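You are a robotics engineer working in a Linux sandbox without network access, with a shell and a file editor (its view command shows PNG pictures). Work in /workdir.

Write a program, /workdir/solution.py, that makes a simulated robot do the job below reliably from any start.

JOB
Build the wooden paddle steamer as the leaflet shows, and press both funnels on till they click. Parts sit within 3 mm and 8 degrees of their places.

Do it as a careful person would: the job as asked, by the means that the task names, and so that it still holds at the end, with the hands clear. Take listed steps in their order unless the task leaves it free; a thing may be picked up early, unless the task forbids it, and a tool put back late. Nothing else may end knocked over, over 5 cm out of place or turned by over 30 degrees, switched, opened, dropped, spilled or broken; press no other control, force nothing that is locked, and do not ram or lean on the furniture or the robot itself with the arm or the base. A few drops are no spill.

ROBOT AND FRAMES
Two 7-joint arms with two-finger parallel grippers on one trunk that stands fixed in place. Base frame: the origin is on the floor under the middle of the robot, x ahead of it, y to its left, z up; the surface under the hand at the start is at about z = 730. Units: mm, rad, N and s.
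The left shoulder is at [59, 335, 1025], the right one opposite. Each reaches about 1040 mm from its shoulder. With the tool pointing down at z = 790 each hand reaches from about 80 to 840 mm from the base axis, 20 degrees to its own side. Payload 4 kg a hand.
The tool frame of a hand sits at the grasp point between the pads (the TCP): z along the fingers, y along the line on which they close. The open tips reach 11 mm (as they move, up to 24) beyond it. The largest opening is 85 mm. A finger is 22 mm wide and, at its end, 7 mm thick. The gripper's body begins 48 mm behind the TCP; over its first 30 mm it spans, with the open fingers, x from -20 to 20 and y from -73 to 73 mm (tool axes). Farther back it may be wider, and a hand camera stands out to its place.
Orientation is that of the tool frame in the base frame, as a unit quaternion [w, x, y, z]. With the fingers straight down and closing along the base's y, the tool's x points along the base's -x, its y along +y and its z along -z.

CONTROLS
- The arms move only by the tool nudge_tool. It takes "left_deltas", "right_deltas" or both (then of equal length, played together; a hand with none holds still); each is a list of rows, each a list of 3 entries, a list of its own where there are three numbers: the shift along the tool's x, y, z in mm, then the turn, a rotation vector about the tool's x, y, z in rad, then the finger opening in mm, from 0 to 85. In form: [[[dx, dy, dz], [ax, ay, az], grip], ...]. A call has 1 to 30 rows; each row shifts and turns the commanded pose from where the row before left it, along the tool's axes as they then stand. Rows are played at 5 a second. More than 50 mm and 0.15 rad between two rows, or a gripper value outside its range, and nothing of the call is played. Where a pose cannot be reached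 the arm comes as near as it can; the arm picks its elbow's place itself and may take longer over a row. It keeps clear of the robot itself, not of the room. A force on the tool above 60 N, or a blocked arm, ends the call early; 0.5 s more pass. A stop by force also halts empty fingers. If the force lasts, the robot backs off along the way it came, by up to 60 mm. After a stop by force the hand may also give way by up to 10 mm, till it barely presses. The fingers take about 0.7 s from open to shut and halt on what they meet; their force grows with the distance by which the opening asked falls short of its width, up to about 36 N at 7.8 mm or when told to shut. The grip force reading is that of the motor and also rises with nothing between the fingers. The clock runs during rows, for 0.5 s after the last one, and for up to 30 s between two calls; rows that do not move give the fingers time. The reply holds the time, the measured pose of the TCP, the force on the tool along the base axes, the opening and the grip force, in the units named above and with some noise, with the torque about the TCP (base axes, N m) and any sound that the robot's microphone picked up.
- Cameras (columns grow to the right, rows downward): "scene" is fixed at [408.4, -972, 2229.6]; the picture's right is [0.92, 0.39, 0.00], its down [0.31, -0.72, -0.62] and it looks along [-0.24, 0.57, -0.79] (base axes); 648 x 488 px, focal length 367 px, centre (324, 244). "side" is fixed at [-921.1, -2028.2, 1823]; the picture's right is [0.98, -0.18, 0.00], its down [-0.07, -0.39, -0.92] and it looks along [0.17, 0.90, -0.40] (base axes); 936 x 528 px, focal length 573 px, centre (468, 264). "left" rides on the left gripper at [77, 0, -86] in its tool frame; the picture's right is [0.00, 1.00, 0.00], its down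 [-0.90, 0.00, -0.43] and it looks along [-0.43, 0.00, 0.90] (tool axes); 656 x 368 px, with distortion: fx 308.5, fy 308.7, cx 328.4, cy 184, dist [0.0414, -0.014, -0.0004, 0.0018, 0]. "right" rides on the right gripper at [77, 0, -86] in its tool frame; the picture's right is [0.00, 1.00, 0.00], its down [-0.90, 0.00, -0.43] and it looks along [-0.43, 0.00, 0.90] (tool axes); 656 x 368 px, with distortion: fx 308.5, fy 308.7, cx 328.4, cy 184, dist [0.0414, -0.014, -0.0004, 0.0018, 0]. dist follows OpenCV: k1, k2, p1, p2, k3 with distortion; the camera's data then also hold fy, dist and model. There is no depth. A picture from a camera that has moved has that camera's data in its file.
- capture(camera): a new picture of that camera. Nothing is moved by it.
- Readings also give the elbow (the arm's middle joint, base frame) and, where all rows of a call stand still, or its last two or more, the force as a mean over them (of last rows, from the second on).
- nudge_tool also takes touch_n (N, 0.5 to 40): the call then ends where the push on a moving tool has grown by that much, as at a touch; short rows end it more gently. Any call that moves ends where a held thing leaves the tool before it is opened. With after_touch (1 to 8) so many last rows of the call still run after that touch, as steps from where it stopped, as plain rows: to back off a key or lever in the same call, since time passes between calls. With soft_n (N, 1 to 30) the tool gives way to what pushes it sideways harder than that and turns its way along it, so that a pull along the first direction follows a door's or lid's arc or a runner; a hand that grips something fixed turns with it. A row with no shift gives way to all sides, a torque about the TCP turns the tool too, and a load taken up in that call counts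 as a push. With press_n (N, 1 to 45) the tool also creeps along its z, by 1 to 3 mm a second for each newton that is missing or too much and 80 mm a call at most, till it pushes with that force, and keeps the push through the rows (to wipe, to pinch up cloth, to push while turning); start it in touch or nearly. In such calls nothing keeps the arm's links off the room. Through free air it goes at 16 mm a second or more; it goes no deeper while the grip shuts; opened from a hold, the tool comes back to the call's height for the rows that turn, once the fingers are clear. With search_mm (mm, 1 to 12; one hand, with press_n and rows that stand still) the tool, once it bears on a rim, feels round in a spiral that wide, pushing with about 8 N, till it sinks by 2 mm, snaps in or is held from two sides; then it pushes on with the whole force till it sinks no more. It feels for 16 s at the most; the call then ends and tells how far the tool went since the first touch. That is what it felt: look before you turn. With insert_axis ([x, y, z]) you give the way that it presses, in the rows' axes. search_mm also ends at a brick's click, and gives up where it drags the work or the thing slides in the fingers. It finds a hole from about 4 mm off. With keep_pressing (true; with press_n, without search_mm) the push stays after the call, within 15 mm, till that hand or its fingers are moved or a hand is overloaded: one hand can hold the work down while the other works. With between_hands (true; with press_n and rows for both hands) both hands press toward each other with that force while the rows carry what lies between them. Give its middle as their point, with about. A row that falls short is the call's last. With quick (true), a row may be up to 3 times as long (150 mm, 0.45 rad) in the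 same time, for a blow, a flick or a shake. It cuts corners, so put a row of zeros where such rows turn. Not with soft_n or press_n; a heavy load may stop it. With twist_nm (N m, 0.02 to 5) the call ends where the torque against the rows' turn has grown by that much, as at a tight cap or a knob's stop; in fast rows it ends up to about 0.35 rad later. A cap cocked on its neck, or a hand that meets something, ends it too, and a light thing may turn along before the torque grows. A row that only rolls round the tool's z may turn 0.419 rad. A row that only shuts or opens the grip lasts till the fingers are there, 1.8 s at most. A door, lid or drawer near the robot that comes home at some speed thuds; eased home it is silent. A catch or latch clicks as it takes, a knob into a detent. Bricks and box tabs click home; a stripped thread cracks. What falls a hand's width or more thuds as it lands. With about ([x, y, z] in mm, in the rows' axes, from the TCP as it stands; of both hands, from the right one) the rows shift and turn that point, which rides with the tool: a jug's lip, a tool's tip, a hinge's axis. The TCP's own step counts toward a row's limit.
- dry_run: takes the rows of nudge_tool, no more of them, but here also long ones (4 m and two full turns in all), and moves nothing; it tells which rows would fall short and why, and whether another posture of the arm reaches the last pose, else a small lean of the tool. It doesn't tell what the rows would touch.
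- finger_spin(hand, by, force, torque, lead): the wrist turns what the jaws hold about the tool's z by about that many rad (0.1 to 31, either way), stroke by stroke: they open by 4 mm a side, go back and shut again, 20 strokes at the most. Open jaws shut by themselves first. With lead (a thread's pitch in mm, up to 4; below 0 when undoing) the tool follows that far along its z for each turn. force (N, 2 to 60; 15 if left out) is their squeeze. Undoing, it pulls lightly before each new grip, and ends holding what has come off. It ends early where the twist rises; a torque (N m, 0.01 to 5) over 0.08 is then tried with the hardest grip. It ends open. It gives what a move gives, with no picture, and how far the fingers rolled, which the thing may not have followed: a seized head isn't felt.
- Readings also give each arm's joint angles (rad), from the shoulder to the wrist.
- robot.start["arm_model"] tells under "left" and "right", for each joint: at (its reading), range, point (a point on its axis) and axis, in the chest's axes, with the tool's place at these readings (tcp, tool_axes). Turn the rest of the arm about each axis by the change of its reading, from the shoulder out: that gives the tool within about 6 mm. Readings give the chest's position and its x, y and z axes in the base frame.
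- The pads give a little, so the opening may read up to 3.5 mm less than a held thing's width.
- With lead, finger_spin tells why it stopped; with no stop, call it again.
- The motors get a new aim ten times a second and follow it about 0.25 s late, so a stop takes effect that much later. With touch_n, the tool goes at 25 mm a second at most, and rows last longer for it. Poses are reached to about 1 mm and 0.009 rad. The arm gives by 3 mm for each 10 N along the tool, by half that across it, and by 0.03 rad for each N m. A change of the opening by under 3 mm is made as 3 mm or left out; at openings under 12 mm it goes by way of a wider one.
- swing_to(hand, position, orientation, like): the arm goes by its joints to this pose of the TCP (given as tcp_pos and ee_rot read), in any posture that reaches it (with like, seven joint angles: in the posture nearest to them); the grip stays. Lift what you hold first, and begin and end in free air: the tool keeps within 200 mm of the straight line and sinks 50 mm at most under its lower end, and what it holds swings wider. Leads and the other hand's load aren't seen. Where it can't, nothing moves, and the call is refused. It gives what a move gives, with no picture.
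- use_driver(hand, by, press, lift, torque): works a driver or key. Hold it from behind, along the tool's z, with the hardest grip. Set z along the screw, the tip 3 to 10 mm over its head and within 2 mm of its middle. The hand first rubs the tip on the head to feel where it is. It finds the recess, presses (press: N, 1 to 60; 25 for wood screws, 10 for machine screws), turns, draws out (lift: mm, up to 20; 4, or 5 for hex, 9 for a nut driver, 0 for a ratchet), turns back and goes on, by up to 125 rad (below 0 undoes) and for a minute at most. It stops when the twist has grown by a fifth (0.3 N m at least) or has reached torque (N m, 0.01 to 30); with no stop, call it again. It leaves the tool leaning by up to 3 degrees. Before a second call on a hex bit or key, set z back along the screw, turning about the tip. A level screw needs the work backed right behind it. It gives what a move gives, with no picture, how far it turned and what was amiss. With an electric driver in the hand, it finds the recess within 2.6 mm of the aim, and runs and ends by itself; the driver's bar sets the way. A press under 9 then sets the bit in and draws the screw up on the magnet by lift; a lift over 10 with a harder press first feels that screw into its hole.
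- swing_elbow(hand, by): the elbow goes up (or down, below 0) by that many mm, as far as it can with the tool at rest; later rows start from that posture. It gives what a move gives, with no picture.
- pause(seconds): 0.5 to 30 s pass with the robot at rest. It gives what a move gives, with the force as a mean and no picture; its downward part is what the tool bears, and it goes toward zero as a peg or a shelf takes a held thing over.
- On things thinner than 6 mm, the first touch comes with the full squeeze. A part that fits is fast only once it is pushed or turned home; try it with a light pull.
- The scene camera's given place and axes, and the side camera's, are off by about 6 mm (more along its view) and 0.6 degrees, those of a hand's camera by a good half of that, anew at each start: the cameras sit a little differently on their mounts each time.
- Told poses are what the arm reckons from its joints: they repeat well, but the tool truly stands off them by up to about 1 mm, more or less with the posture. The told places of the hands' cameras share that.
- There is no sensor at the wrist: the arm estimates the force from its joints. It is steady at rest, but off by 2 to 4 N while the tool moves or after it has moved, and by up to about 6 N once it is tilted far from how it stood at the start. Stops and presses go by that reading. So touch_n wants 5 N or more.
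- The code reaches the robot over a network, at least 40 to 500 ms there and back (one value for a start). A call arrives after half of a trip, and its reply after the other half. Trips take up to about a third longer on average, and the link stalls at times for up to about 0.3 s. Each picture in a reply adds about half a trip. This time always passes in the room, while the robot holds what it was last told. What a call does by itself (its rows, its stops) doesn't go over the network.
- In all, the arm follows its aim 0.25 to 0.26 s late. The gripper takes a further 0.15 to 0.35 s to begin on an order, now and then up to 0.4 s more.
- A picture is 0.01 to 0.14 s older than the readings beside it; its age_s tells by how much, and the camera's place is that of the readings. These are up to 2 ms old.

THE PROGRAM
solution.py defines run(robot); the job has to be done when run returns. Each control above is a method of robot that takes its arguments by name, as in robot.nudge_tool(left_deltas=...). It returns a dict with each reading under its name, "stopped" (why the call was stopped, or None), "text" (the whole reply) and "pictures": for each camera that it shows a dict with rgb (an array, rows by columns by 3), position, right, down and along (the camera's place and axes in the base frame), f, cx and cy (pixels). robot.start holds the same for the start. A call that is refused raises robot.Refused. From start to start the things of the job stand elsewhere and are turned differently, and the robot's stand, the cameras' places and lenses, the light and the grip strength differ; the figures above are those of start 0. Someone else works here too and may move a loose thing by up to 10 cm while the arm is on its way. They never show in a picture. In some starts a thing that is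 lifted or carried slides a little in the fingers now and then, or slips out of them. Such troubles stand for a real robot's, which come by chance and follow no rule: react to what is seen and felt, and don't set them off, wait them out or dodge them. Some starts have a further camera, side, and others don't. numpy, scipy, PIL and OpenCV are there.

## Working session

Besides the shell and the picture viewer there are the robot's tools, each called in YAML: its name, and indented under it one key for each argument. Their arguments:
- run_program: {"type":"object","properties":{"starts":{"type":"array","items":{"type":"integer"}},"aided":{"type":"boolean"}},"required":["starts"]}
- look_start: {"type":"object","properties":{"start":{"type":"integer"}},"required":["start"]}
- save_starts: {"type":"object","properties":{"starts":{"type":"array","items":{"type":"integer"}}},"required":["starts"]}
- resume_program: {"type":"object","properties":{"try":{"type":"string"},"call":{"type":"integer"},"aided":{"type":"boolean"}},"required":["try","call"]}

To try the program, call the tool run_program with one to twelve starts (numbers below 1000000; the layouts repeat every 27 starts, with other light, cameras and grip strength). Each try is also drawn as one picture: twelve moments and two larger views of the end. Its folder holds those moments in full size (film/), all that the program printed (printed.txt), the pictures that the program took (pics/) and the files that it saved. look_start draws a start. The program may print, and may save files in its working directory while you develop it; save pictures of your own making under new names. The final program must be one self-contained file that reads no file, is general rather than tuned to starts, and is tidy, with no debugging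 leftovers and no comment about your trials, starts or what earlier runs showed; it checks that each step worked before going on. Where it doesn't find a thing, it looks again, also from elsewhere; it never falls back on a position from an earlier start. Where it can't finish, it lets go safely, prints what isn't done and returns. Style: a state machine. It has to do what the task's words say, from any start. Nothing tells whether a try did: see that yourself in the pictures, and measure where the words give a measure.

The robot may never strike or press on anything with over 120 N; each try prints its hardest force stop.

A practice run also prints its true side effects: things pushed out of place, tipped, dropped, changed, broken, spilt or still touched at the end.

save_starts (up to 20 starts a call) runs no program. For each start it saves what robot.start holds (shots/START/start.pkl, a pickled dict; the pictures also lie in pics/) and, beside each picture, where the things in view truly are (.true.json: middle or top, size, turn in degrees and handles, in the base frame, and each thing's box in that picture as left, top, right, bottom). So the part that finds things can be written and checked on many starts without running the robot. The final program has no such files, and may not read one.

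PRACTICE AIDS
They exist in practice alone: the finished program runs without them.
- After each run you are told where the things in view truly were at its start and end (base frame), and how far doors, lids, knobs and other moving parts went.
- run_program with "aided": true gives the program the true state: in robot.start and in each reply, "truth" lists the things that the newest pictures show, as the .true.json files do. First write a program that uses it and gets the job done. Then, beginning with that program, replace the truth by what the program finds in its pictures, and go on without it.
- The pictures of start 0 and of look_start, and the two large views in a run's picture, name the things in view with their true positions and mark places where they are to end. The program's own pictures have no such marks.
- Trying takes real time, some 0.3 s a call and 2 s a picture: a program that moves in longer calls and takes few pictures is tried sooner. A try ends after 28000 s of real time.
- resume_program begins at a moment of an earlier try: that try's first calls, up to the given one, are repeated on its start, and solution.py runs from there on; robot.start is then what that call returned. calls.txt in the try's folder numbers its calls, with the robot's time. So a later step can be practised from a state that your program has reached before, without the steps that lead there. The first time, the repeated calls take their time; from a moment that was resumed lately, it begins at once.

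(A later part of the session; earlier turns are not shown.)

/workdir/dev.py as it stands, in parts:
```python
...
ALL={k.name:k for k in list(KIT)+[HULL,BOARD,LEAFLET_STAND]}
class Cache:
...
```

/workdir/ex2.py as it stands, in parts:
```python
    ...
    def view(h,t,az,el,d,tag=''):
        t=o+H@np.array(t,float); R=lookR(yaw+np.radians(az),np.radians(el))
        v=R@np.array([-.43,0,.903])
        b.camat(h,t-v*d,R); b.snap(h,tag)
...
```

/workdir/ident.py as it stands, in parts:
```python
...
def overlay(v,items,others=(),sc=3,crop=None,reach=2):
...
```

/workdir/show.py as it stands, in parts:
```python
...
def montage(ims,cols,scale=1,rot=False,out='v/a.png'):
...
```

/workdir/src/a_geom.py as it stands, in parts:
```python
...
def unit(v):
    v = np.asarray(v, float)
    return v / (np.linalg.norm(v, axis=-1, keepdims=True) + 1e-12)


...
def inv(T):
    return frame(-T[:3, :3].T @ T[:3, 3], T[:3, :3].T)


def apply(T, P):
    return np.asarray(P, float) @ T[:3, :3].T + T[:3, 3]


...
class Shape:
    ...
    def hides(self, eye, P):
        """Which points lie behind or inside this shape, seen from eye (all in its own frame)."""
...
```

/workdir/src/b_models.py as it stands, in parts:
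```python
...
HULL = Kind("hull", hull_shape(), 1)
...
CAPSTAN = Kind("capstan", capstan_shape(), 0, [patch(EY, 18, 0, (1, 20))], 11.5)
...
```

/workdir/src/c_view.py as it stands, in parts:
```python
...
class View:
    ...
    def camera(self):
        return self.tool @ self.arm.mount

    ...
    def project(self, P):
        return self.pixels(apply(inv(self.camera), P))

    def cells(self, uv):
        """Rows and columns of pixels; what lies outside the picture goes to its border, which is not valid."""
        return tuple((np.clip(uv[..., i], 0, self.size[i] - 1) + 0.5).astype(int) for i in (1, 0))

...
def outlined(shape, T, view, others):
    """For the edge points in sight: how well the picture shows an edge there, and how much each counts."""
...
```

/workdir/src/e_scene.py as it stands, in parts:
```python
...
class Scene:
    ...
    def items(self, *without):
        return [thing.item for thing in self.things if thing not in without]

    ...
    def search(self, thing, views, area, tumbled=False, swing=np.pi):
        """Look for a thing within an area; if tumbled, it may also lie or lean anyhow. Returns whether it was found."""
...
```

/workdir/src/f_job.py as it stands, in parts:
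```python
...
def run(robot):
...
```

run_program:
  starts: [24,25,26,27,28,29,30,31,32,33,34,35]

```text
start 24: the program ran to its end; ended at 550 s after 324 calls; force stops 0; side effects: none; picture: runs/024_start24/film.png
truly, at the start (base frame, mm): steamer hull middle [617.0, 17.0, 796.0], turned -89.0 degrees; saloon block middle [768.0, -99.0, 754.0], turned -86.0 degrees; sun deck middle [765.0, 136.0, 744.0], turned -91.0 degrees; wheelhouse middle [775.0, -246.0, 755.0], turned -77.0 degrees; paddle box middle [573.0, 297.0, 758.0], turned -81.0 degrees; paddle box middle [575.0, -268.0, 758.0], turned -99.0 degrees; lifeboat middle [633.0, 293.0, 748.0], turned -95.0 degrees; capstan middle [635.0, -252.0, 749.0], turned -89.0 degrees; mast middle [702.0, 342.0, 806.0], turned -89.0 degrees; flagstaff middle [695.0, 285.0, 785.0], turned 1.0 degrees; steamer funnel middle [773.0, 284.0, 770.0], turned -89.0 degrees; steamer funnel middle [700.0, -247.0, 770.0], turned -89.0 degrees; mast holder middle [703.0, 314.0, 750.0], turned -89.0 degrees; steamer project board middle [672.0, 18.0, 734.0], turned -89.0 degrees
truly, at the end (base frame, mm): steamer hull middle [617.0, 18.0, 796.0], turned -89.0 degrees; saloon block middle [617.0, 15.0, 806.0], turned -89.0 degrees; sun deck middle [617.0, 14.0, 826.0], turned -89.0 degrees; wheelhouse middle [618.0, -34.0, 847.0], turned 1.0 degrees; paddle box middle [559.0, 17.0, 810.0], turned -89.0 degrees; paddle box middle [675.0, 19.0, 810.0], turned 91.0 degrees; lifeboat middle [616.0, 143.0, 800.0], turned 91.0 degrees; mast middle [619.0, -102.0, 836.0], turned -89.0 degrees; flagstaff middle [614.0, 206.0, 815.0], turned -86.0 degrees; steamer funnel middle [617.0, 76.0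, 862.0], turned -89.0 degrees; steamer funnel middle [617.0, 34.0, 862.0], turned -121.0 degrees; mast holder middle [703.0, 314.0, 750.0], turned -89.0 degrees
carry: the part slipped out of the fingers
The steamer is built.
[324 550s] END cpu 92

start 25: the program ran to its end; ended at 563 s after 296 calls; force stops 0; side effects: none; picture: runs/024_start25/film.png
truly, at the start (base frame, mm): steamer hull middle [609.0, -37.0, 796.0], turned -95.0 degrees; saloon block middle [749.0, -167.0, 754.0], turned -92.0 degrees; sun deck middle [768.0, 67.0, 744.0], turned -97.0 degrees; wheelhouse middle [742.0, -314.0, 755.0], turned -83.0 degrees; paddle box middle [592.0, 245.0, 758.0], turned -87.0 degrees; paddle box middle [541.0, -318.0, 758.0], turned -105.0 degrees; lifeboat middle [651.0, 235.0, 748.0], turned -101.0 degrees; capstan middle [602.0, -308.0, 749.0], turned -95.0 degrees; mast middle [725.0, 277.0, 806.0], turned -95.0 degrees; flagstaff middle [712.0, 222.0, 785.0], turned -5.0 degrees; steamer funnel middle [790.0, 214.0, 770.0], turned -95.0 degrees; steamer funnel middle [668.0, -308.0, 770.0], turned -95.0 degrees; mast holder middle [723.0, 249.0, 750.0], turned -95.0 degrees; steamer project board middle [664.0, -42.0, 734.0], turned -95.0 degrees
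truly, at the end (base frame, mm): steamer hull middle [610.0, -37.0, 796.0], turned -95.0 degrees; saloon block middle [609.0, -40.0, 806.0], turned -95.0 degrees; sun deck middle [610.0, -40.0, 826.0], turned -95.0 degrees; wheelhouse middle [606.0, -89.0, 847.0], turned -94.0 degrees; paddle box middle [552.0, -32.0, 810.0], turned -94.0 degrees; paddle box middle [667.0, -42.0, 810.0], turned -94.0 degrees; lifeboat middle [620.0, 87.0, 800.0], turned 86.0 degrees; capstan middle [597.0, -196.0, 801.0], turned -93.0 degrees; mast middle [600.0, -157.0, 836.0], turned -95.0 degrees; flagstaff middle [625.0, 151.0, 815.0], turned -93.0 degrees; steamer funnel middle [611.0, -21.0, 862.0], turned -52.0 degrees; steamer funnel middle [615.0, 21.0, 862.0], turned -96.0 degrees
The steamer is built.
[296 562s] END cpu 81

start 26: the program ran to its end; ended at 537 s after 294 calls; force stops 0; side effects: none; picture: runs/024_start26/film.png
truly, at the start (base frame, mm): steamer hull middle [594.0, -57.0, 796.0], turned -95.0 degrees; saloon block middle [733.0, -188.0, 754.0], turned -92.0 degrees; sun deck middle [754.0, 46.0, 744.0], turned -97.0 degrees; wheelhouse middle [725.0, -335.0, 755.0], turned -83.0 degrees; paddle box middle [580.0, 226.0, 758.0], turned -87.0 degrees; paddle box middle [524.0, -337.0, 758.0], turned -105.0 degrees; lifeboat middle [639.0, 215.0, 748.0], turned -101.0 degrees; capstan middle [585.0, -327.0, 749.0], turned -95.0 degrees; mast middle [713.0, 257.0, 806.0], turned -95.0 degrees; flagstaff middle [700.0, 202.0, 785.0], turned -5.0 degrees; steamer funnel middle [778.0, 192.0, 770.0], turned -95.0 degrees; steamer funnel middle [650.0, -328.0, 770.0], turned -95.0 degrees; mast holder middle [711.0, 229.0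, 750.0], turned -95.0 degrees; steamer project board middle [649.0, -62.0, 734.0], turned -95.0 degrees
truly, at the end (base frame, mm): steamer hull middle [595.0, -57.0, 796.0], turned -95.0 degrees; saloon block middle [595.0, -60.0, 806.0], turned -95.0 degrees; sun deck middle [595.0, -60.0, 826.0], turned -95.0 degrees; wheelhouse middle [590.0, -108.0, 847.0], turned -95.0 degrees; paddle box middle [537.0, -51.0, 810.0], turned -95.0 degrees; paddle box middle [653.0, -62.0, 810.0], turned -95.0 degrees; lifeboat middle [607.0, 68.0, 800.0], turned 85.0 degrees; mast middle [584.0, -176.0, 836.0], turned -95.0 degrees; flagstaff middle [612.0, 131.0, 815.0], turned -94.0 degrees; steamer funnel middle [597.0, -41.0, 862.0], turned -65.0 degrees; steamer funnel middle [600.0, 1.0, 862.0], turned -94.0 degrees
The steamer is built.
[294 537s] END cpu 80

start 27: the program ran to its end; ended at 559 s after 313 calls; force stops 0; side effects: none; picture: runs/024_start27/film.png
truly, at the start (base frame, mm): steamer hull middle [626.0, -96.0, 796.0], turned -98.0 degrees; saloon block middle [758.0, -233.0, 754.0], turned -95.0 degrees; sun deck middle [790.0, 0.0, 744.0], turned -100.0 degrees; wheelhouse middle [743.0, -379.0, 755.0], turned -86.0 degrees; paddle box middle [624.0, 187.0, 758.0], turned -90.0 degrees; paddle box middle [542.0, -372.0, 758.0], turned -108.0 degrees; lifeboat middle [683.0, 174.0, 748.0], turned -104.0 degrees; capstan middle [604.0, -365.0, 749.0], turned -98.0 degrees; mast middle [759.0, 212.0, 806.0], turned -98.0 degrees; flagstaff middle [743.0, 158.0, 785.0], turned -8.0 degrees; steamer funnel middle [820.0, 145.0, 770.0], turned -98.0 degrees; steamer funnel middle [669.0, -369.0, 770.0], turned -98.0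 degrees; steamer project board middle [680.0, -103.0, 734.0], turned -98.0 degrees
truly, at the end (base frame, mm): steamer hull middle [626.0, -96.0, 796.0], turned -98.0 degrees; saloon block middle [626.0, -99.0, 806.0], turned -98.0 degrees; sun deck middle [626.0, -99.0, 826.0], turned -98.0 degrees; wheelhouse middle [619.0, -147.0, 847.0], turned -98.0 degrees; paddle box middle [569.0, -88.0, 810.0], turned -98.0 degrees; paddle box middle [684.0, -104.0, 810.0], turned -98.0 degrees; lifeboat middle [643.0, 28.0, 800.0], turned 82.0 degrees; capstan middle [605.0, -254.0, 802.0], turned -97.0 degrees; mast middle [610.0, -215.0, 837.0], turned -98.0 degrees; flagstaff middle [652.0, 91.0, 815.0], turned -98.0 degrees; steamer funnel middle [628.0, -80.0, 862.0], turned -174.0 degrees; steamer funnel middle [634.0, -38.0, 862.0], turned -96.0 degrees
approach: the wheelhouse is not where it was
The steamer is built.
[313 559s] END cpu 95

start 28: the program ran to its end; ended at 514 s after 314 calls; force stops 0; side effects: none; picture: runs/024_start28/film.png
truly, at the start (base frame, mm): steamer hull middle [608.0, -31.0, 796.0], turned -93.0 degrees; saloon block middle [752.0, -156.0, 754.0], turned -90.0 degrees; sun deck middle [763.0, 78.0, 744.0], turned -95.0 degrees; wheelhouse middle [750.0, -304.0, 755.0], turned -81.0 degrees; paddle box middle [581.0, 250.0, 758.0], turned -85.0 degrees; paddle box middle [549.0, -314.0, 758.0], turned -103.0 degrees; lifeboat middle [641.0, 242.0, 748.0], turned -99.0 degrees; capstan middle [610.0, -302.0, 749.0], turned -93.0 degrees; mast middle [713.0, 287.0, 806.0], turned -93.0 degrees; flagstaff middle [702.0, 231.0, 785.0], turned -3.0 degrees; steamer funnel middle [781.0, 226.0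, 770.0], turned -93.0 degrees; steamer funnel middle [675.0, -300.0, 770.0], turned -93.0 degrees; mast holder middle [712.0, 259.0, 750.0], turned -93.0 degrees; steamer project board middle [663.0, -34.0, 734.0], turned -93.0 degrees
truly, at the end (base frame, mm): steamer hull middle [608.0, -31.0, 796.0], turned -93.0 degrees; saloon block middle [609.0, -34.0, 806.0], turned -93.0 degrees; sun deck middle [608.0, -35.0, 826.0], turned -93.0 degrees; wheelhouse middle [606.0, -83.0, 847.0], turned -93.0 degrees; paddle box middle [551.0, -28.0, 810.0], turned -93.0 degrees; paddle box middle [667.0, -34.0, 810.0], turned -93.0 degrees; lifeboat middle [615.0, 94.0, 800.0], turned 88.0 degrees; capstan middle [601.0, -191.0, 801.0], turned -93.0 degrees; mast middle [603.0, -151.0, 836.0], turned -93.0 degrees; flagstaff middle [617.0, 157.0, 815.0], turned -91.0 degrees; steamer funnel middle [611.0, 27.0, 862.0], turned -91.0 degrees; steamer funnel middle [609.0, -15.0, 862.0], turned -96.0 degrees
approach: the paddle box is not where it was
The steamer is built.
[314 514s] END cpu 100

start 29: the program ran to its end; ended at 580 s after 320 calls; force stops 0; side effects: none; picture: runs/024_start29/film.png
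truly, at the start (base frame, mm): steamer hull middle [607.0, 81.0, 796.0], turned -82.0 degrees; saloon block middle [772.0, -15.0, 754.0], turned -79.0 degrees; sun deck middle [739.0, 218.0, 744.0], turned -84.0 degrees; wheelhouse middle [797.0, -160.0, 755.0], turned -70.0 degrees; paddle box middle [529.0, 353.0, 758.0], turned -74.0 degrees; paddle box middle [601.0, -207.0, 758.0], turned -92.0 degrees; lifeboat middle [589.0, 356.0, 748.0], turned -88.0 degrees; capstan middle [659.0, -184.0, 749.0], turned -82.0 degrees; mast middle [651.0, 414.0, 806.0], turned -82.0 degrees; flagstaff middle [651.0, 357.0, 785.0], turned 8.0 degrees; steamer funnel middle [729.0, 366.0, 770.0], turned -82.0 degrees; steamer funnel middle [722.0, -170.0, 770.0], turned -82.0 degrees; mast holder middle [655.0, 386.0, 750.0], turned -82.0 degrees; steamer project board middle [661.0, 89.0, 734.0], turned -82.0 degrees
truly, at the end (base frame, mm): steamer hull middle [607.0, 81.0, 796.0], turned -82.0 degrees; saloon block middle [608.0, 78.0, 806.0], turned -82.0 degrees; sun deck middle [608.0, 78.0, 826.0], turned -82.0 degrees; wheelhouse middle [614.0, 29.0, 847.0], turned 8.0 degrees; paddle box middle [665.0, 89.0, 810.0], turned -82.0 degrees; paddle box middle [550.0, 73.0, 810.0], turned -82.0 degrees; lifeboat middle [590.0, 205.0, 800.0], turned 98.0 degrees; capstan middle [629.0, -78.0, 801.0], turned -83.0 degrees; mast middle [624.0, -38.0, 836.0], turned -82.0 degrees; flagstaff middle [581.0, 267.0, 815.0], turned -80.0 degrees; steamer funnel middle [599.0, 138.0, 862.0], turned -83.0 degrees; steamer funnel middle [605.0, 97.0, 862.0], turned -80.0 degrees; mast holder middle [655.0, 386.0, 750.0], turned -82.0 degrees
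approach: the saloon block is not where it was
The steamer is built.
[320 580s] END cpu 105

start 30: the program ran to its end; ended at 604 s after 316 calls; force stops 0; side effects: none; picture: runs/024_start30/film.png
truly, at the start (base frame, mm): steamer hull middle [616.0, -26.0, 796.0], turned -93.0 degrees; saloon block middle [761.0, -151.0, 754.0], turned -90.0 degrees; sun deck middle [771.0, 84.0, 744.0], turned -95.0 degrees; wheelhouse middle [758.0, -298.0, 755.0], turned -81.0 degrees; paddle box middle [589.0, 255.0, 758.0], turned -85.0 degrees; paddle box middle [558.0, -309.0, 758.0], turned -103.0 degrees; lifeboat middle [649.0, 248.0, 748.0], turned -99.0 degrees; capstan middle [618.0, -297.0, 749.0], turned -93.0 degrees; mast middle [721.0, 292.0, 806.0], turned -93.0 degrees; flagstaff middle [710.0, 237.0, 785.0], turned -3.0 degrees; steamer funnel middle [788.0, 231.0, 770.0], turned -93.0 degrees; steamer funnel middle [684.0, -295.0, 770.0], turned -93.0 degrees; mast holder middle [720.0, 264.0, 750.0], turned -93.0 degrees; steamer project board middle [671.0, -29.0, 734.0], turned -93.0 degrees
truly, at the end (base frame, mm): steamer hull middle [617.0, -26.0, 796.0], turned -93.0 degrees; saloon block middle [617.0, -29.0, 806.0], turned -93.0 degrees; sun deck middle [617.0, -29.0, 826.0], turned -93.0 degrees; wheelhouse middle [615.0, -78.0, 847.0], turned -92.0 degrees; paddle box middle [559.0, -24.0, 810.0], turned -92.0 degrees; paddle box middle [676.0, -29.0, 810.0], turned 87.0 degrees; lifeboat middle [623.0, 99.0, 800.0], turned 87.0 degrees; capstan middle [610.0, -186.0, 801.0], turned -93.0 degrees; mast middle [612.0, -146.0, 836.0], turned -94.0 degrees; flagstaff middle [626.0, 163.0, 815.0], turned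 -88.0 degrees; steamer funnel middle [618.0, -10.0, 862.0], turned -60.0 degrees; steamer funnel middle [620.0, 32.0, 862.0], turned -94.0 degrees
release: the flagstaff does not yet stand as the leaflet shows
The steamer is built.
[316 604s] END cpu 83

start 31: the program ran to its end; ended at 527 s after 315 calls; force stops 0; side effects: none; picture: runs/024_start31/film.png
truly, at the start (base frame, mm): steamer hull middle [618.0, 35.0, 796.0], turned -86.0 degrees; saloon block middle [776.0, -72.0, 754.0], turned -83.0 degrees; sun deck middle [759.0, 163.0, 744.0], turned -88.0 degrees; wheelhouse middle [791.0, -218.0, 755.0], turned -74.0 degrees; paddle box middle [558.0, 312.0, 758.0], turned -78.0 degrees; paddle box middle [593.0, -252.0, 758.0], turned -96.0 degrees; lifeboat middle [619.0, 311.0, 748.0], turned -92.0 degrees; capstan middle [652.0, -233.0, 749.0], turned -86.0 degrees; mast middle [685.0, 364.0, 806.0], turned -86.0 degrees; flagstaff middle [681.0, 307.0, 785.0], turned 4.0 degrees; steamer funnel middle [759.0, 311.0, 770.0], turned -86.0 degrees; steamer funnel middle [716.0, -223.0, 770.0], turned -86.0 degrees; steamer project board middle [673.0, 39.0, 734.0], turned -86.0 degrees; mast holder middle [687.0, 336.0, 750.0], turned -86.0 degrees
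truly, at the end (base frame, mm): steamer hull middle [618.0, 35.0, 796.0], turned -86.0 degrees; saloon block middle [619.0, 32.0, 806.0], turned -86.0 degrees; sun deck middle [619.0, 33.0, 826.0], turned -86.0 degrees; wheelhouse middle [622.0, -16.0, 847.0], turned 4.0 degrees; paddle box middle [676.0, 39.0, 810.0], turned 94.0 degrees; paddle box middle [560.0, 31.0, 810.0], turned -86.0 degrees; lifeboat middle [610.0, 160.0, 800.0], turned 94.0 degrees; capstan middle [629.0, -124.0, 801.0], turned -86.0 degrees; mast middle [627.0, -84.0, 836.0], turned -84.0 degrees; flagstaff middle [605.0, 224.0, 815.0], turned -86.0 degrees; steamer funnel middle [614.0, 93.0, 862.0], turned -84.0 degrees; steamer funnel middle [617.0, 51.0, 862.0], turned -88.0 degrees; mast holder middle [687.0, 336.0, 750.0], turned -86.0 degrees
grasp: the fingers did not get down round the part
The steamer is built.
[315 527s] END cpu 95

start 32: the program ran to its end; ended at 531 s after 285 calls; force stops 0; side effects: none; picture: runs/024_start32/film.png
truly, at the start (base frame, mm): steamer hull middle [614.0, -88.0, 796.0], turned -100.0 degrees; saloon block middle [743.0, -229.0, 754.0], turned -97.0 degrees; sun deck middle [782.0, 2.0, 744.0], turned -102.0 degrees; wheelhouse middle [723.0, -375.0, 755.0], turned -88.0 degrees; paddle box middle [622.0, 195.0, 758.0], turned -92.0 degrees; paddle box middle [522.0, -361.0, 758.0], turned -110.0 degrees; lifeboat middle [680.0, 180.0, 748.0], turned -106.0 degrees; capstan middle [584.0, -357.0, 749.0], turned -100.0 degrees; mast middle [757.0, 215.0, 806.0], turned -100.0 degrees; flagstaff middle [740.0, 162.0, 785.0], turned -10.0 degrees; steamer funnel middle [817.0, 146.0, 770.0], turned -100.0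 degrees; steamer funnel middle [649.0, -363.0, 770.0], turned -100.0 degrees; mast holder middle [753.0, 188.0, 750.0], turned -100.0 degrees; steamer project board middle [669.0, -97.0, 734.0], turned -100.0 degrees
truly, at the end (base frame, mm): steamer hull middle [615.0, -88.0, 796.0], turned -100.0 degrees; saloon block middle [614.0, -91.0, 806.0], turned -100.0 degrees; sun deck middle [615.0, -91.0, 826.0], turned -100.0 degrees; wheelhouse middle [606.0, -139.0, 847.0], turned -100.0 degrees; paddle box middle [558.0, -78.0, 810.0], turned -100.0 degrees; paddle box middle [672.0, -98.0, 810.0], turned -100.0 degrees; lifeboat middle [636.0, 35.0, 800.0], turned 81.0 degrees; capstan middle [588.0, -246.0, 801.0], turned -101.0 degrees; mast middle [595.0, -206.0, 836.0], turned -99.0 degrees; flagstaff middle [647.0, 98.0, 815.0], turned -100.0 degrees; steamer funnel middle [618.0, -72.0, 862.0], turned -175.0 degrees; steamer funnel middle [625.0, -31.0, 862.0], turned -102.0 degrees
The steamer is built.
[285 531s] END cpu 77

start 33: the program ran to its end; ended at 587 s after 336 calls; force stops 0; side effects: none; picture: runs/024_start33/film.png
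truly, at the start (base frame, mm): steamer hull middle [613.0, 94.0, 796.0], turned -80.0 degrees; saloon block middle [781.0, 4.0, 754.0], turned -77.0 degrees; sun deck middle [740.0, 236.0, 744.0], turned -82.0 degrees; wheelhouse middle [811.0, -140.0, 755.0], turned -68.0 degrees; paddle box middle [525.0, 363.0, 758.0], turned -72.0 degrees; paddle box middle [618.0, -194.0, 758.0], turned -90.0 degrees; lifeboat middle [585.0, 369.0, 748.0], turned -86.0 degrees; capstan middle [674.0, -169.0, 749.0], turned -80.0 degrees; mast middle [645.0, 428.0, 806.0], turned -80.0 degrees; flagstaff middle [646.0, 372.0, 785.0], turned 10.0 degrees; steamer funnel middle [724.0, 383.0, 770.0], turned -80.0 degrees; steamer funnel middle [738.0, -153.0, 770.0], turned -80.0 degrees; mast holder middle [650.0, 401.0, 750.0], turned -80.0 degrees; steamer project board middle [667.0, 104.0, 734.0], turned -80.0 degrees
truly, at the end (base frame, mm): steamer hull middle [613.0, 94.0, 796.0], turned -80.0 degrees; saloon block middle [614.0, 91.0, 806.0], turned -80.0 degrees; sun deck middle [614.0, 92.0, 826.0], turned -80.0 degrees; wheelhouse middle [622.0, 43.0, 847.0], turned 10.0 degrees; paddle box middle [670.0, 105.0, 810.0], turned -81.0 degrees; paddle box middle [556.0, 84.0, 810.0], turned -80.0 degrees; lifeboat middle [592.0, 218.0, 800.0], turned 100.0 degrees; capstan middle [641.0, -63.0, 801.0], turned -80.0 degrees; mast middle [634.0, -24.0, 836.0], turned -80.0 degrees; flagstaff middle [580.0, 280.0, 815.0], turned -79.0 degrees; steamer funnel middle [603.0, 151.0, 862.0], turned -81.0 degrees; steamer funnel middle [611.0, 110.0, 862.0], turned -81.0 degrees; mast holder middle [650.0, 401.0, 750.0], turned -80.0 degrees
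grasp: the capstan is not between the fingers
The steamer is built.
[336 587s] END cpu 373

start 34: the program ran to its end; ended at 519 s after 309 calls; force stops 0; side effects: none; picture: runs/024_start34/film.png
truly, at the start (base frame, mm): steamer hull middle [628.0, -30.0, 796.0], turned -94.0 degrees; saloon block middle [770.0, -158.0, 754.0], turned -91.0 degrees; sun deck middle [785.0, 77.0, 744.0], turned -96.0 degrees; wheelhouse middle [765.0, -305.0, 755.0], turned -82.0 degrees; paddle box middle [607.0, 252.0, 758.0], turned -86.0 degrees; paddle box middle [564.0, -311.0, 758.0], turned -104.0 degrees; lifeboat middle [666.0, 243.0, 748.0], turned -100.0 degrees; capstan middle [625.0, -300.0, 749.0], turned -94.0 degrees; mast middle [739.0, 286.0, 806.0], turned -94.0 degrees; flagstaff middle [727.0, 231.0, 785.0], turned -4.0 degrees; steamer funnel middle [805.0, 224.0, 770.0], turned -94.0 degrees; steamer funnel middle [690.0, -300.0, 770.0], turned -94.0 degrees; steamer project board middle [683.0, -34.0, 734.0], turned -94.0 degrees
truly, at the end (base frame, mm): steamer hull middle [628.0, -30.0, 796.0], turned -94.0 degrees; saloon block middle [628.0, -33.0, 806.0], turned -94.0 degrees; sun deck middle [628.0, -33.0, 826.0], turned -94.0 degrees; wheelhouse middle [625.0, -81.0, 847.0], turned -94.0 degrees; paddle box middle [570.0, -26.0, 810.0], turned -93.0 degrees; paddle box middle [687.0, -34.0, 810.0], turned 86.0 degrees; lifeboat middle [637.0, 95.0, 800.0], turned 86.0 degrees; capstan middle [618.0, -189.0, 801.0], turned -93.0 degrees; mast middle [620.0, -150.0, 836.0], turned -92.0 degrees; flagstaff middle [641.0, 158.0, 815.0], turned -93.0 degrees; steamer funnel middle [629.0, -14.0, 862.0],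 turned -74.0 degrees; steamer funnel middle [632.0, 28.0, 862.0], turned -94.0 degrees
carry: the part slipped out of the fingers
The steamer is built.
[309 519s] END cpu 96

start 35: the program ran to its end; ended at 626 s after 310 calls; force stops 0; side effects: none; picture: runs/024_start35/film.png
truly, at the start (base frame, mm): steamer hull middle [597.0, -31.0, 796.0], turned -92.0 degrees; saloon block middle [744.0, -153.0, 754.0], turned -89.0 degrees; sun deck middle [750.0, 81.0, 744.0], turned -94.0 degrees; wheelhouse middle [744.0, -301.0, 755.0], turned -80.0 degrees; paddle box middle [565.0, 250.0, 758.0], turned -84.0 degrees; paddle box middle [544.0, -315.0, 758.0], turned -102.0 degrees; lifeboat middle [625.0, 243.0, 748.0], turned -98.0 degrees; capstan middle [604.0, -302.0, 749.0], turned -92.0 degrees; mast middle [696.0, 289.0, 806.0], turned -92.0 degrees; flagstaff middle [686.0, 233.0, 785.0], turned -2.0 degrees; steamer funnel middle [764.0, 229.0, 770.0], turned -92.0 degrees; steamer funnel middle [669.0, -298.0, 770.0], turned -92.0 degrees; mast holder middle [695.0, 261.0, 750.0], turned -92.0 degrees; steamer project board middle [652.0, -33.0, 734.0], turned -92.0 degrees
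truly, at the end (base frame, mm): steamer hull middle [598.0, -31.0, 796.0], turned -92.0 degrees; saloon block middle [598.0, -34.0, 806.0], turned -92.0 degrees; sun deck middle [598.0, -35.0, 826.0], turned -92.0 degrees; wheelhouse middle [596.0, -83.0, 847.0], turned -92.0 degrees; paddle box middle [540.0, -30.0, 810.0], turned -91.0 degrees; paddle box middle [656.0, -33.0, 810.0], turned -92.0 degrees; lifeboat middle [602.0, 94.0, 800.0], turned 88.0 degrees; capstan middle [593.0, -192.0, 801.0], turned -90.0 degrees; mast middle [595.0, -151.0, 836.0], turned -92.0 degrees; flagstaff middle [603.0, 157.0, 815.0], turned -91.0 degrees; steamer funnel middle [600.0, 27.0, 862.0], turned -94.0 degrees; steamer funnel middle [598.0, -15.0, 862.0], turned -92.0 degrees
The steamer is built.
[310 625s] END cpu 344
```

```bash
cd /workdir && for r in 33 35; do echo "-- $r"; grep "search\|found\|TROUBLE\|capstan" runs/024_start$r/log.txt | grep -v "seat" | cut -c1-150 | tail -n +19 | head -40; done; echo "-- 31"; grep -B6 -A2 "TROUBLE" runs/024_start31/log.txt | cut -c1-170;  echo "-- 30"; grep -A200 "== flagstaff" runs/024_start30/log.txt | grep -v "inspect\|check hull\|push" | cut -c1-150
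```

```text
-- 33
[29 57s] search lifeboat [0.61 0.12 0.11 0.1 ]
[29 57s]    found (584.5 368.8 738.3|0.0 0.0 -86.1) up [-0. -0.  1.]
[29 57s] search sun deck [0.43 0.24 0.13 0.09]
[29 57s]    found (740.4 235.3 736.9|0.2 -0.3 -82.3) up [0.   0.01 1.  ]
[29 57s] search mast holder [0.68 0.42 0.31 0.25]
[29 57s]    found (650.0 400.6 738.2|0.2 0.1 -80.2) up [-0.  0.  1.]
[29 57s] search mast [0.33 0.07 0.06 0.04]
[29 57s]    found (644.9 428.1 760.7|-0.1 0.2 -80.8) up [-0. -0.  1.]
[29 57s] search flagstaff [0.2  0.11 0.1  0.1 ]
[38 100s]    check capstan 0.39 1.0 (-0.9 0.3 0.0|-0.0 0.0 0.1)
[38 100s] search flagstaff [0.33 0.29 0.25 0.2  0.19 0.17 0.17]
[38 100s]    found (655.5 372.8 760.7|0.0 0.0 11.1) up [-0.  0.  1.]
[214 399s] == capstan right 1.9 w 18 lean [0, 0] [ 0.    0.   25.81] 34 28 
[221 409s]    check capstan 0.63 1.0 (1.1 -0.9 -0.3|0.0 0.0 -0.0)
[224 414s]    check capstan 0.17 1.0 (0.1 0.0 -0.1|0.0 0.0 0.1)
[224 414s] TROUBLE grasp the capstan is not between the fingers (673.2 -169.5 764.8|151.5 -97.0 -0.4)
[235 430s]    check capstan 0.66 1.0 (-0.1 0.2 0.1|0.0 0.0 0.0)
[235 430s] == capstan right 1.9 w 18 lean [0, 0] [ 0.    0.   25.81] 34 28 
[240 437s]    check capstan 0.59 1.0 (-0.1 0.2 -0.4|-0.0 -0.0 -0.0)
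[243 442s]    check capstan 0.37 1.0 (0.1 0.1 -0.3|-0.0 -0.0 -0.0)
[256 460s]    check capstan 0.46 1.0 (0.0 0.3 -0.3|0.0 -0.0 -0.3)
[332 581s] inspect capstan 0.31 1.0
-- 35
[30 64s] search lifeboat [0.69 0.47 0.11 0.07]
[30 64s]    found (625.3 243.7 739.5|-0.0 0.0 -97.7) up [-0. -0.  1.]
[30 64s] search sun deck [0.6  0.33 0.22 0.16]
[30 64s]    found (750.9 81.8 737.9|0.5 -0.1 -93.7) up [-0.    0.01  1.  ]
[30 64s] search mast holder [0.7  0.43 0.4  0.31]
[30 64s]    found (696.2 261.6 739.0|0.2 -0.0 -91.5) up [-0.  0.  1.]
[30 64s] search mast [0.49 0.12 0.08 0.06]
[30 64s]    found (696.1 289.6 760.7|-0.1 0.1 -91.5) up [-0. -0.  1.]
[30 64s] search flagstaff [0.11 0.11 0.11 0.09]
[39 110s]    check capstan 0.41 1.0 (-0.9 0.5 0.7|-0.0 -0.0 -0.0)
[39 110s] search flagstaff [0.39 0.39 0.34 0.34 0.27 0.26 0.26]
[39 110s]    found (695.2 232.2 761.9|0.0 -0.0 -0.8) up [0. 0. 1.]
[182 404s] push 10 {'search_mm': 3} t sank and bears again, or is held fro [1.8 0.6 1.2] 809.1
[209 446s] == capstan right 2.0 w 18 lean [0, 0] [ 0.    0.   25.81] 34 28 
[214 454s]    check capstan 0.54 1.0 (1.1 -0.6 -0.3|-0.0 -0.0 0.0)
[217 459s]    check capstan 0.27 1.0 (-0.3 0.2 -0.2|-0.0 -0.0 -0.0)
[230 478s]    check capstan 0.42 1.0 (0.2 0.2 -0.2|0.0 0.0 0.0)
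[306 618s] inspect capstan 0.32 1.0
-- 31
[53 118s]    check hull 0.75 0.41 (0.1 0.2 -0.0|0.0 0.0 -0.0)
[53 118s]    check saloon block 0.99 0.87 (0.4 0.1 -0.1|-0.0 0.0 0.1)
[53 118s]    seat saloon block (0.4 0.1 -0.1|-0.0 0.0 0.1)
[53 118s] == sun deck left 1.8 w 56 lean [16, 16] [-3.2   0.   23.67] 72 66 
[58 122s]    check sun deck 0.9 0.99 (2.4 0.1 0.1|0.0 0.1 0.2)
[60 127s] at take (1.5 -1.6 -4.2|0.3 0.2 0.0) [ 0.4 -0.6  5.7]
[60 127s] TROUBLE grasp the fingers did not get down round the part (761.7 162.9 766.1|121.1 -116.7 17.5)
[71 143s]    check hull 0.59 0.54 (-0.6 0.5 1.2|-0.2 -0.2 -0.0)
[71 143s]    check wheelhouse 0.95 0.11 (1.3 -0.1 0.1|0.0 0.0 -0.1)
-- 30
[268 510s] == flagstaff left 2.2 w 14 lean [0, 0] [ 0.    0.   25.89] 30 24 
[273 518s]    check flagstaff 0.6 0.99 (-0.2 0.1 0.0|-0.0 0.0 -2.2)
[275 525s] at take (-1.0 0.7 -0.3|0.1 0.3 -0.0) [-0.8  0.4 -0.7]
[276 525s]    check flagstaff 0.55 0.91 (0.4 0.1 -0.2|-0.0 0.0 1.9)
[277 527s] width 13.6 [-0.8  0.  -0.5]
[280 533s] held 0.23 (0.2 0.1 0.5|-0.0 -0.1 0.0) 0.36 (0.1 0.1 5.4|-0.1 -2.0 0.0)
[280 533s]    off (-2.1 -0.6 33.8|-1.1 1.7 0.0)
[282 536s] held 0.24 (0.2 0.1 0.5|-0.0 -0.1 0.0) 0.37 (-0.2 0.1 5.8|-0.1 -1.2 0.0)
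[282 536s]    off (-0.4 -0.3 18.4|0.4 -0.8 -0.3)
[283 539s] insert [ 0.44 -0.82 11.65] [-1.4  1.2 -0.9]
[286 550s] left [-0.76  2.08  2.75]
[288 552s] held 0.26 (0.1 0.2 0.5|0.0 -0.0 -0.0) 0.29 (-0.1 0.2 2.6|0.1 -0.8 -0.0)
[288 552s]    off (-0.1 0.4 0.8|1.3 -2.0 -0.1)
[292 558s]    check flagstaff 0.42 0.99 (-0.2 0.0 -0.1|-0.1 0.0 5.4)
[292 558s]    seat flagstaff (-0.2 0.0 -0.1|-0.1 0.0 5.4)
[292 558s] TROUBLE release the flagstaff does not yet stand as the leaflet shows (623.4 158.5 868.7|152.4 -93.6 3.2)
[303 577s]    check mast holder 0.79 1.0 (0.5 -0.1 0.2|0.0 -0.0 0.6)
[303 577s]    check flagstaff 0.41 1.0 (-0.2 -0.1 0.2|0.0 0.0 -0.8)
[303 577s]    seat flagstaff (-0.0 -0.1 -0.2|0.0 0.1 4.3)
[312 597s]    check mast holder 0.69 1.0 (1.0 -0.3 0.1|0.1 0.0 0.1)
[316 604s] END cpu 83
```

```bash
cd /workdir && cat > t28.py <<'E'
from tr import *
ims=[]
for r,c in (('24.33',224),('24.33',243),('24.35',217),('24.33',221)):
    C=Cache(r);v=C.view(c);F=[f for f in C.d['fits'][c] if f[0]=='capstan'];f=F[0];T=f[1];sh=CAPSTAN.shape
    u=(v.project(apply(T,sh.middle))*3).astype(int)
    ims.append(overlay(v,[(sh,T)],3,[(ALL[n].shape,T) for n,T in f[3]])[u[1]-170:u[1]+170,u[0]-170:u[0]+170])
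    e,cn=outlined(sh,T,v,[]);P,n,col=sh.paint;s=unit(apply(inv(T),v.camera[:3,3])-P);k=((s*n).sum(1)>.1)&~sh.hides(apply(inv(T),v.camera[:3,3]),P)
    t=v.tints[v.cells(v.project(apply(T,P[k])))]
    print(r,c,f[4],'edges',np.average(e,weights=cn),'tints',np.percentile(t,[10,50,90],axis=0).tolist().__repr__()[:0],np.percentile(t,[10,50,90],axis=0).T.round(2).tolist(),v.arm.board_tint)
montage(ims,4,1)
E
python t28.py; cat runs/0{18,24}_*/log.txt | grep "\] *check" | awk '{n=$4; i=5; while ($i !~ /^[0-9]/) {n=n" "$i; i++}; if ($(i+1)>0.4) print n"|"$i}' | python -c "
import sys,collections,numpy as np
D=collections.defaultdict(list)
for l in sys.stdin: a,b=l.split('|');D[a].append(float(b))
for k,v in D.items(): print(k,len(v),np.sort(v)[:8],np.median(v))"
```

```text
24.33 224 (np.float64(0.16953562452237533), np.float64(1.0)) edges 0.2530880648305244 tints  [[-0.43, -0.23, -0.08], [-0.57, -0.51, -0.36], [-1.39, -0.57, -0.26]] [-0.18  0.16  2.05]
24.33 243 (np.float64(0.3674539219234077), np.float64(1.0)) edges 0.5329109390941591 tints  [[-0.43, -0.25, -0.13], [-0.58, -0.53, -0.33], [-1.49, -0.87, 0.06]] [-0.17  0.16  2.09]
24.35 217 (np.float64(0.272742629722337), np.float64(1.0)) edges 0.39872629128464937 tints  [[-0.45, -0.25, -0.07], [-0.59, -0.56, -0.34], [-1.48, -0.95, -0.15]] [-0.23  0.28  2.31]
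24.33 221 (np.float64(0.6315186009085934), np.float64(1.0)) edges 0.7115577048752135 tints  [[-0.43, -0.34, -0.24], [-0.61, -0.56, -0.38], [-1.05, -0.15, 0.16]] [-0.18  0.16  2.16]
board 20 [0.55 0.56 0.59 0.59 0.6  0.61 0.62 0.63] 0.64
saloon block 63 [0.   0.57 0.64 0.64 0.64 0.67 0.68 0.71] 0.94
sun deck 67 [0.01 0.24 0.25 0.36 0.37 0.37 0.4  0.42] 0.8
hull 263 [0.19 0.21 0.23 0.23 0.24 0.24 0.24 0.25] 0.65
funnel 101 [0.4  0.42 0.5  0.5  0.52 0.55 0.55 0.56] 0.7
wheelhouse 66 [0.   0.56 0.56 0.57 0.57 0.58 0.61 0.61] 0.72
paddle box 131 [0.02 0.29 0.33 0.38 0.38 0.44 0.45 0.46] 0.63
capstan 70 [0.17 0.21 0.21 0.22 0.23 0.23 0.24 0.26] 0.46
lifeboat 65 [0.42 0.5  0.55 0.56 0.59 0.6  0.61 0.61] 0.78
mast holder 33 [0.41 0.54 0.64 0.64 0.66 0.66 0.68 0.68] 0.73
flagstaff 77 [0.38 0.41 0.41 0.41 0.42 0.43 0.44 0.46] 0.63
mast 67 [0.06 0.21 0.32 0.33 0.33 0.37 0.37 0.39] 0.54
```

View /workdir/v/a.png

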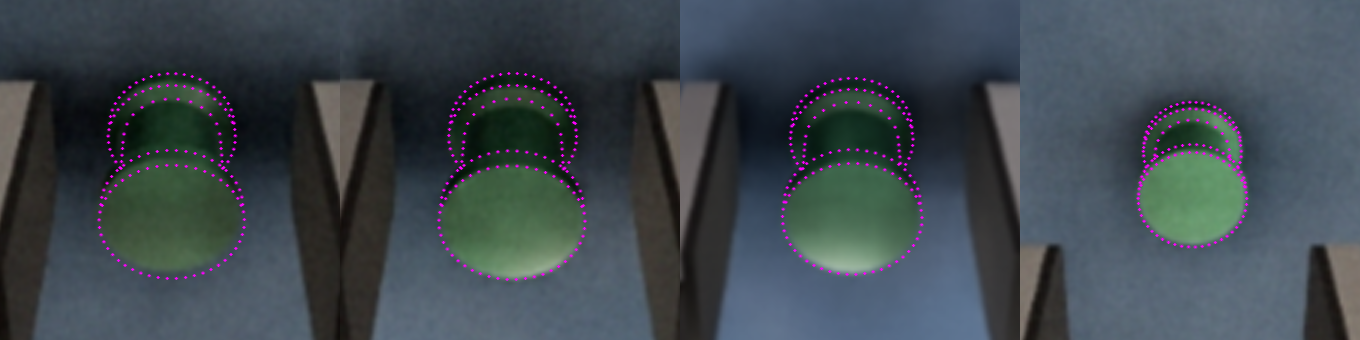

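```bash
cd /workdir && grep "check hull 0\.[012]" runs/0{18,24}_*/log.txt | awk '{print $5,$6,$1,$7,$8,$9,$10,$11}' | sort -n | head -16; cat > t28.py <<'E'
from tr import *
import subprocess
L=subprocess.run('''grep "check hull 0\\.[012]" runs/024_*/log.txt | awk '$6>0.3{print $5,$1}' | sort -n | head -4''',shell=True,capture_output=True,text=True).stdout.splitlines()
ims=[]
for l in L:
    m=re.search(r'start(\d+)/log.txt:\[(\d+)',l);r='24.'+m[1];c=int(m[2])
    C=Cache(r);v=C.view(c);F=[f for f in C.d['fits'][c] if f[0]=='hull' and f[2]==c];f=F[0];T=f[1];sh=HULL.shape;O=[(ALL[n].shape,T) for n,T in f[3]]
    ims.append(overlay(v,[(sh,T)],2,O))
    e,cn=outlined(sh,T,v,O)
    print(r,c,f[4],'edges',np.average(e,weights=cn),v.arm.board_tint)
montage(ims,2,.55)
E
python t28.py
```

```text
0.15 0.4 runs/018_start15/log.txt:[169 (-0.0 0.2 -0.1|-0.0 -0.0 -0.1)
0.19 0.29 runs/024_start25/log.txt:[171 (-0.5 -0.4 0.2|-0.0 -0.0 -0.1)
0.19 0.32 runs/024_start32/log.txt:[158 (-1.6 0.4 0.3|0.0 0.0 0.1)
0.19 0.34 runs/024_start29/log.txt:[193 (-0.4 0.1 0.1|0.0 -0.0 0.0)
0.19 0.4 runs/018_start16/log.txt:[181 (0.1 0.0 -0.0|0.0 -0.0 -0.0)
0.19 0.64 runs/018_start15/log.txt:[173 (1.9 -2.1 0.1|-0.0 0.0 -0.1)
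0.2 0.29 runs/024_start33/log.txt:[190 (-0.9 0.1 -0.3|-0.0 -0.0 0.1)
0.21 0.63 runs/018_start17/log.txt:[160 (-0.0 -1.3 0.9|-0.0 -0.1 -0.2)
0.22 0.24 runs/024_start33/log.txt:[273 (0.1 -0.3 0.0|-0.0 0.0 -0.0)
0.22 0.26 runs/024_start33/log.txt:[271 (-0.4 0.7 0.7|0.0 0.0 -0.0)
0.23 0.38 runs/024_start33/log.txt:[187 (-0.1 -0.5 -0.2|0.0 -0.1 0.1)
0.23 0.4 runs/024_start25/log.txt:[168 (0.3 -0.8 -0.9|-0.1 -0.1 0.1)
0.23 0.6 runs/018_start18/log.txt:[164 (0.5 -1.0 0.5|-0.0 0.1 -0.1)
0.23 0.64 runs/018_start22/log.txt:[190 (0.6 -1.6 -0.1|-0.0 0.1 -0.2)
0.24 0.45 runs/024_start29/log.txt:[190 (-0.4 0.2 0.2|-0.0 0.0 -0.1)
0.24 0.48 runs/018_start17/log.txt:[153 (-0.3 0.6 0.3|-0.0 -0.0 -0.1)
24.29 193 (np.float64(0.19382360916413804), np.float64(0.33787012012153544)) edges 0.3585484057818582 [-0.15  0.19  1.66]
24.32 158 (np.float64(0.18549059924916225), np.float64(0.31593585057423834)) edges 0.31070292115548753 [-0.27  0.23  1.63]
24.25 168 (np.float64(0.23474613511216058), np.float64(0.40086059937818025)) edges 0.3912543010481076 [-0.28  0.25  1.9 ]
24.33 187 (np.float64(0.23075007299284653), np.float64(0.3849023621169019)) edges 0.40022427841343733 [-0.11  0.14  2.09]
```

View /workdir/v/a.png

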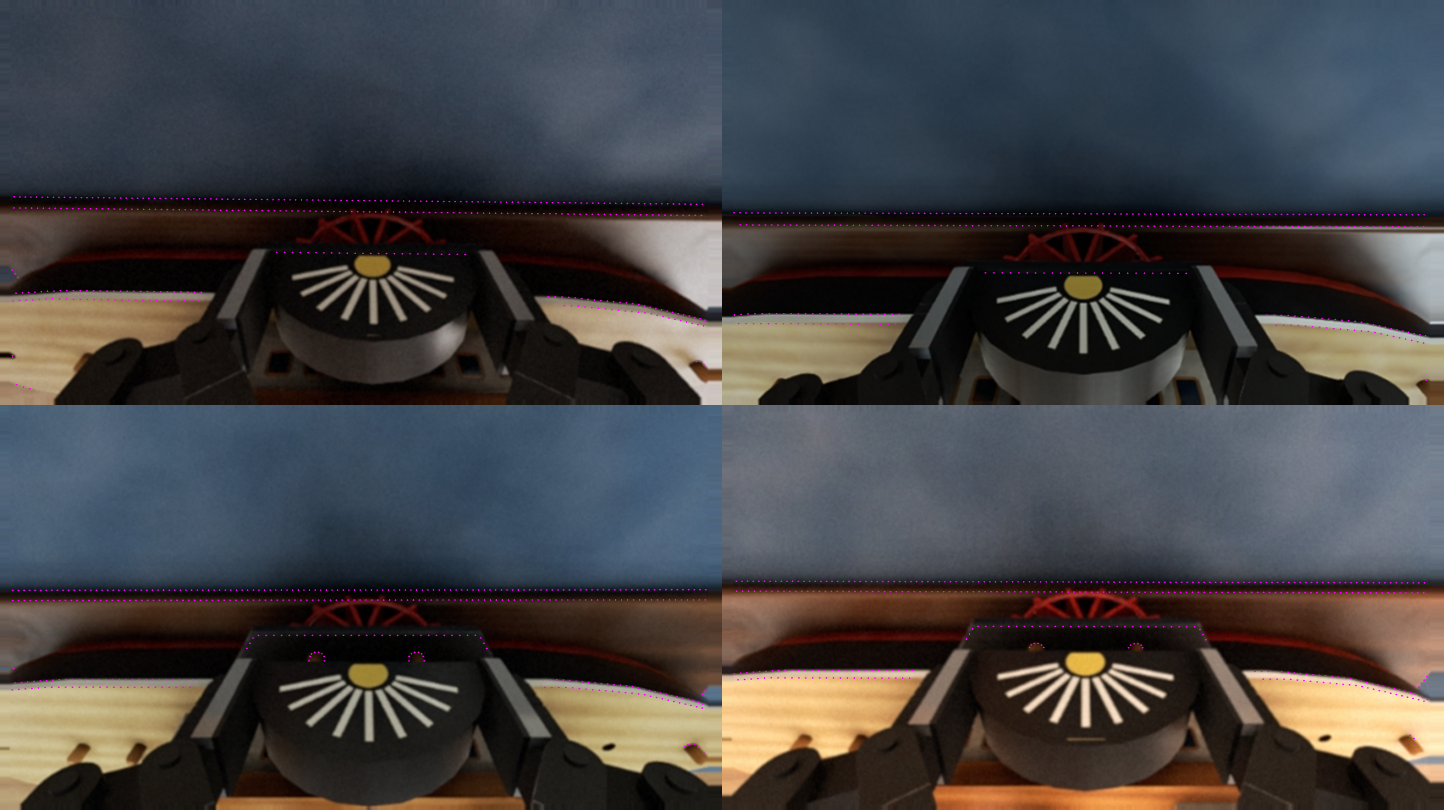

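```bash
cd /workdir && cat > marg.py <<'E'
import sys,glob,re,collections,numpy as np
D=collections.defaultdict(list)
for g in sys.argv[1:]:
  for f in glob.glob(f'runs/0{g}_*/log.txt'):
    s=re.search(r'start(\d+)',f)[1]
    for l in open(f):
        c=int(l[1:].split()[0])
        if m:=re.search(r'\] search (.*) \[(\S+) *(\S*)',l):
            if c<45: D['search '+m[1]].append((float(m[2].strip(']') or 0),s))
        if m:=re.search(r'\] inspect (.*) (\S+) (\S+)$',l):
            if float(m[3])>.5: D['inspect '+m[1]].append((float(m[2]),s))
        if m:=re.search(r' mount .*\[(.*)\]$',l): D['calib'].append((min(map(float,m[1].split())),s))
        if m:=re.search(r'\] board \[.*?\] \[(.*?)\]',l):
            a=sorted(map(float,m[1].split()));D['board'].append((-max(abs(a[0]-325),abs(a[1]-760)),s))
        if m:=re.search(r'== (.*) (left|right) \S+ w (\d+)',l): name,w=m[1],int(m[3])
        if m:=re.search(r'\] width (\S+)',l): D['width-'].append((round(float(m[1])-w,1),name[:4]));D['width+'].append((round(w-float(m[1]),1),name[:4]))
        if m:=re.search(r'at take \((.*?)\|',l): D['take'].append((-round(np.linalg.norm([float(x) for x in m[1].split()]),1),name[:4]+s))
for k,v in sorted(D.items()): print(k,len(v),' '.join(f'{a}({b})' for a,b in sorted(v)[:6]),'median',round(np.median([a for a,b in v]),2))
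E
python marg.py 18 21 22 23 24
```

```text
board 37 -21.0(33) -16.0(28) -14.0(1) -14.0(1) -14.0(6) -13.0(1) median -4.0
calib 67 0.37(33) 0.46(30) 0.48(17) 0.48(35) 0.49(27) 0.5(21) median 0.62
inspect capstan 27 0.29(17) 0.31(23) 0.31(33) 0.32(2) 0.32(35) 0.33(21) median 0.4
inspect flagstaff 27 0.46(29) 0.48(30) 0.5(27) 0.5(33) 0.51(17) 0.54(19) median 0.58
inspect funnel 54 0.34(33) 0.41(30) 0.41(35) 0.42(33) 0.47(30) 0.47(35) median 0.59
inspect lifeboat 27 0.53(33) 0.57(29) 0.57(35) 0.59(27) 0.61(17) 0.62(2) median 0.66
inspect mast 27 0.38(33) 0.45(21) 0.45(30) 0.46(21) 0.46(27) 0.48(23) median 0.53
inspect paddle box 54 0.33(17) 0.33(30) 0.37(27) 0.37(30) 0.38(17) 0.38(27) median 0.5
inspect sun deck 27 0.26(33) 0.4(17) 0.42(35) 0.43(27) 0.46(2) 0.46(21) median 0.54
inspect wheelhouse 27 0.5(33) 0.53(17) 0.59(23) 0.59(35) 0.62(29) 0.63(26) median 0.7
search capstan 29 0.68(21) 0.68(33) 0.69(20) 0.7(16) 0.7(17) 0.7(2) median 0.72
search flagstaff 32 0.11(35) 0.2(33) 0.22(2) 0.33(33) 0.37(17) 0.37(21) median 0.46
search funnel 58 0.49(17) 0.51(27) 0.51(3) 0.51(33) 0.51(34) 0.52(30) median 0.66
search hull 32 0.58(3) 0.6(25) 0.61(22) 0.62(20) 0.63(24) 0.63(5) median 0.68
search leaflet 29 0.4(4) 0.48(18) 0.53(33) 0.55(24) 0.59(32) 0.6(27) median 0.66
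search lifeboat 29 0.52(27) 0.52(29) 0.55(17) 0.57(1) 0.57(1) 0.58(1) median 0.63
search mast 29 0.33(33) 0.47(23) 0.47(29) 0.49(35) 0.5(2) 0.5(4) median 0.54
search mast holder 29 0.54(29) 0.62(17) 0.62(27) 0.63(15) 0.63(24) 0.65(1) median 0.7
search paddle box 58 0.41(30) 0.42(32) 0.47(17) 0.47(20) 0.49(27) 0.49(29) median 0.6
search saloon block 29 0.55(24) 0.66(32) 0.67(25) 0.69(33) 0.74(27) 0.77(1) median 0.86
search sun deck 29 0.43(33) 0.47(32) 0.53(2) 0.58(27) 0.58(29) 0.59(23) median 0.62
search wheelhouse 29 0.72(20) 0.75(17) 0.75(18) 0.76(2) 0.77(29) 0.77(33) median 0.8
take 381 -4.7(sun 31) -3.6(whee1) -2.1(caps21) -2.1(padd4) -2.0(funn3) -2.0(padd23) median -0.8
width+ 377 -0.8(padd) -0.6(life) -0.5(life) -0.2(caps) -0.2(padd) -0.2(padd) median 0.0
width- 377 -1.0(life) -0.9(life) -0.8(caps) -0.8(life) -0.8(life) -0.8(life) median 0.0
```

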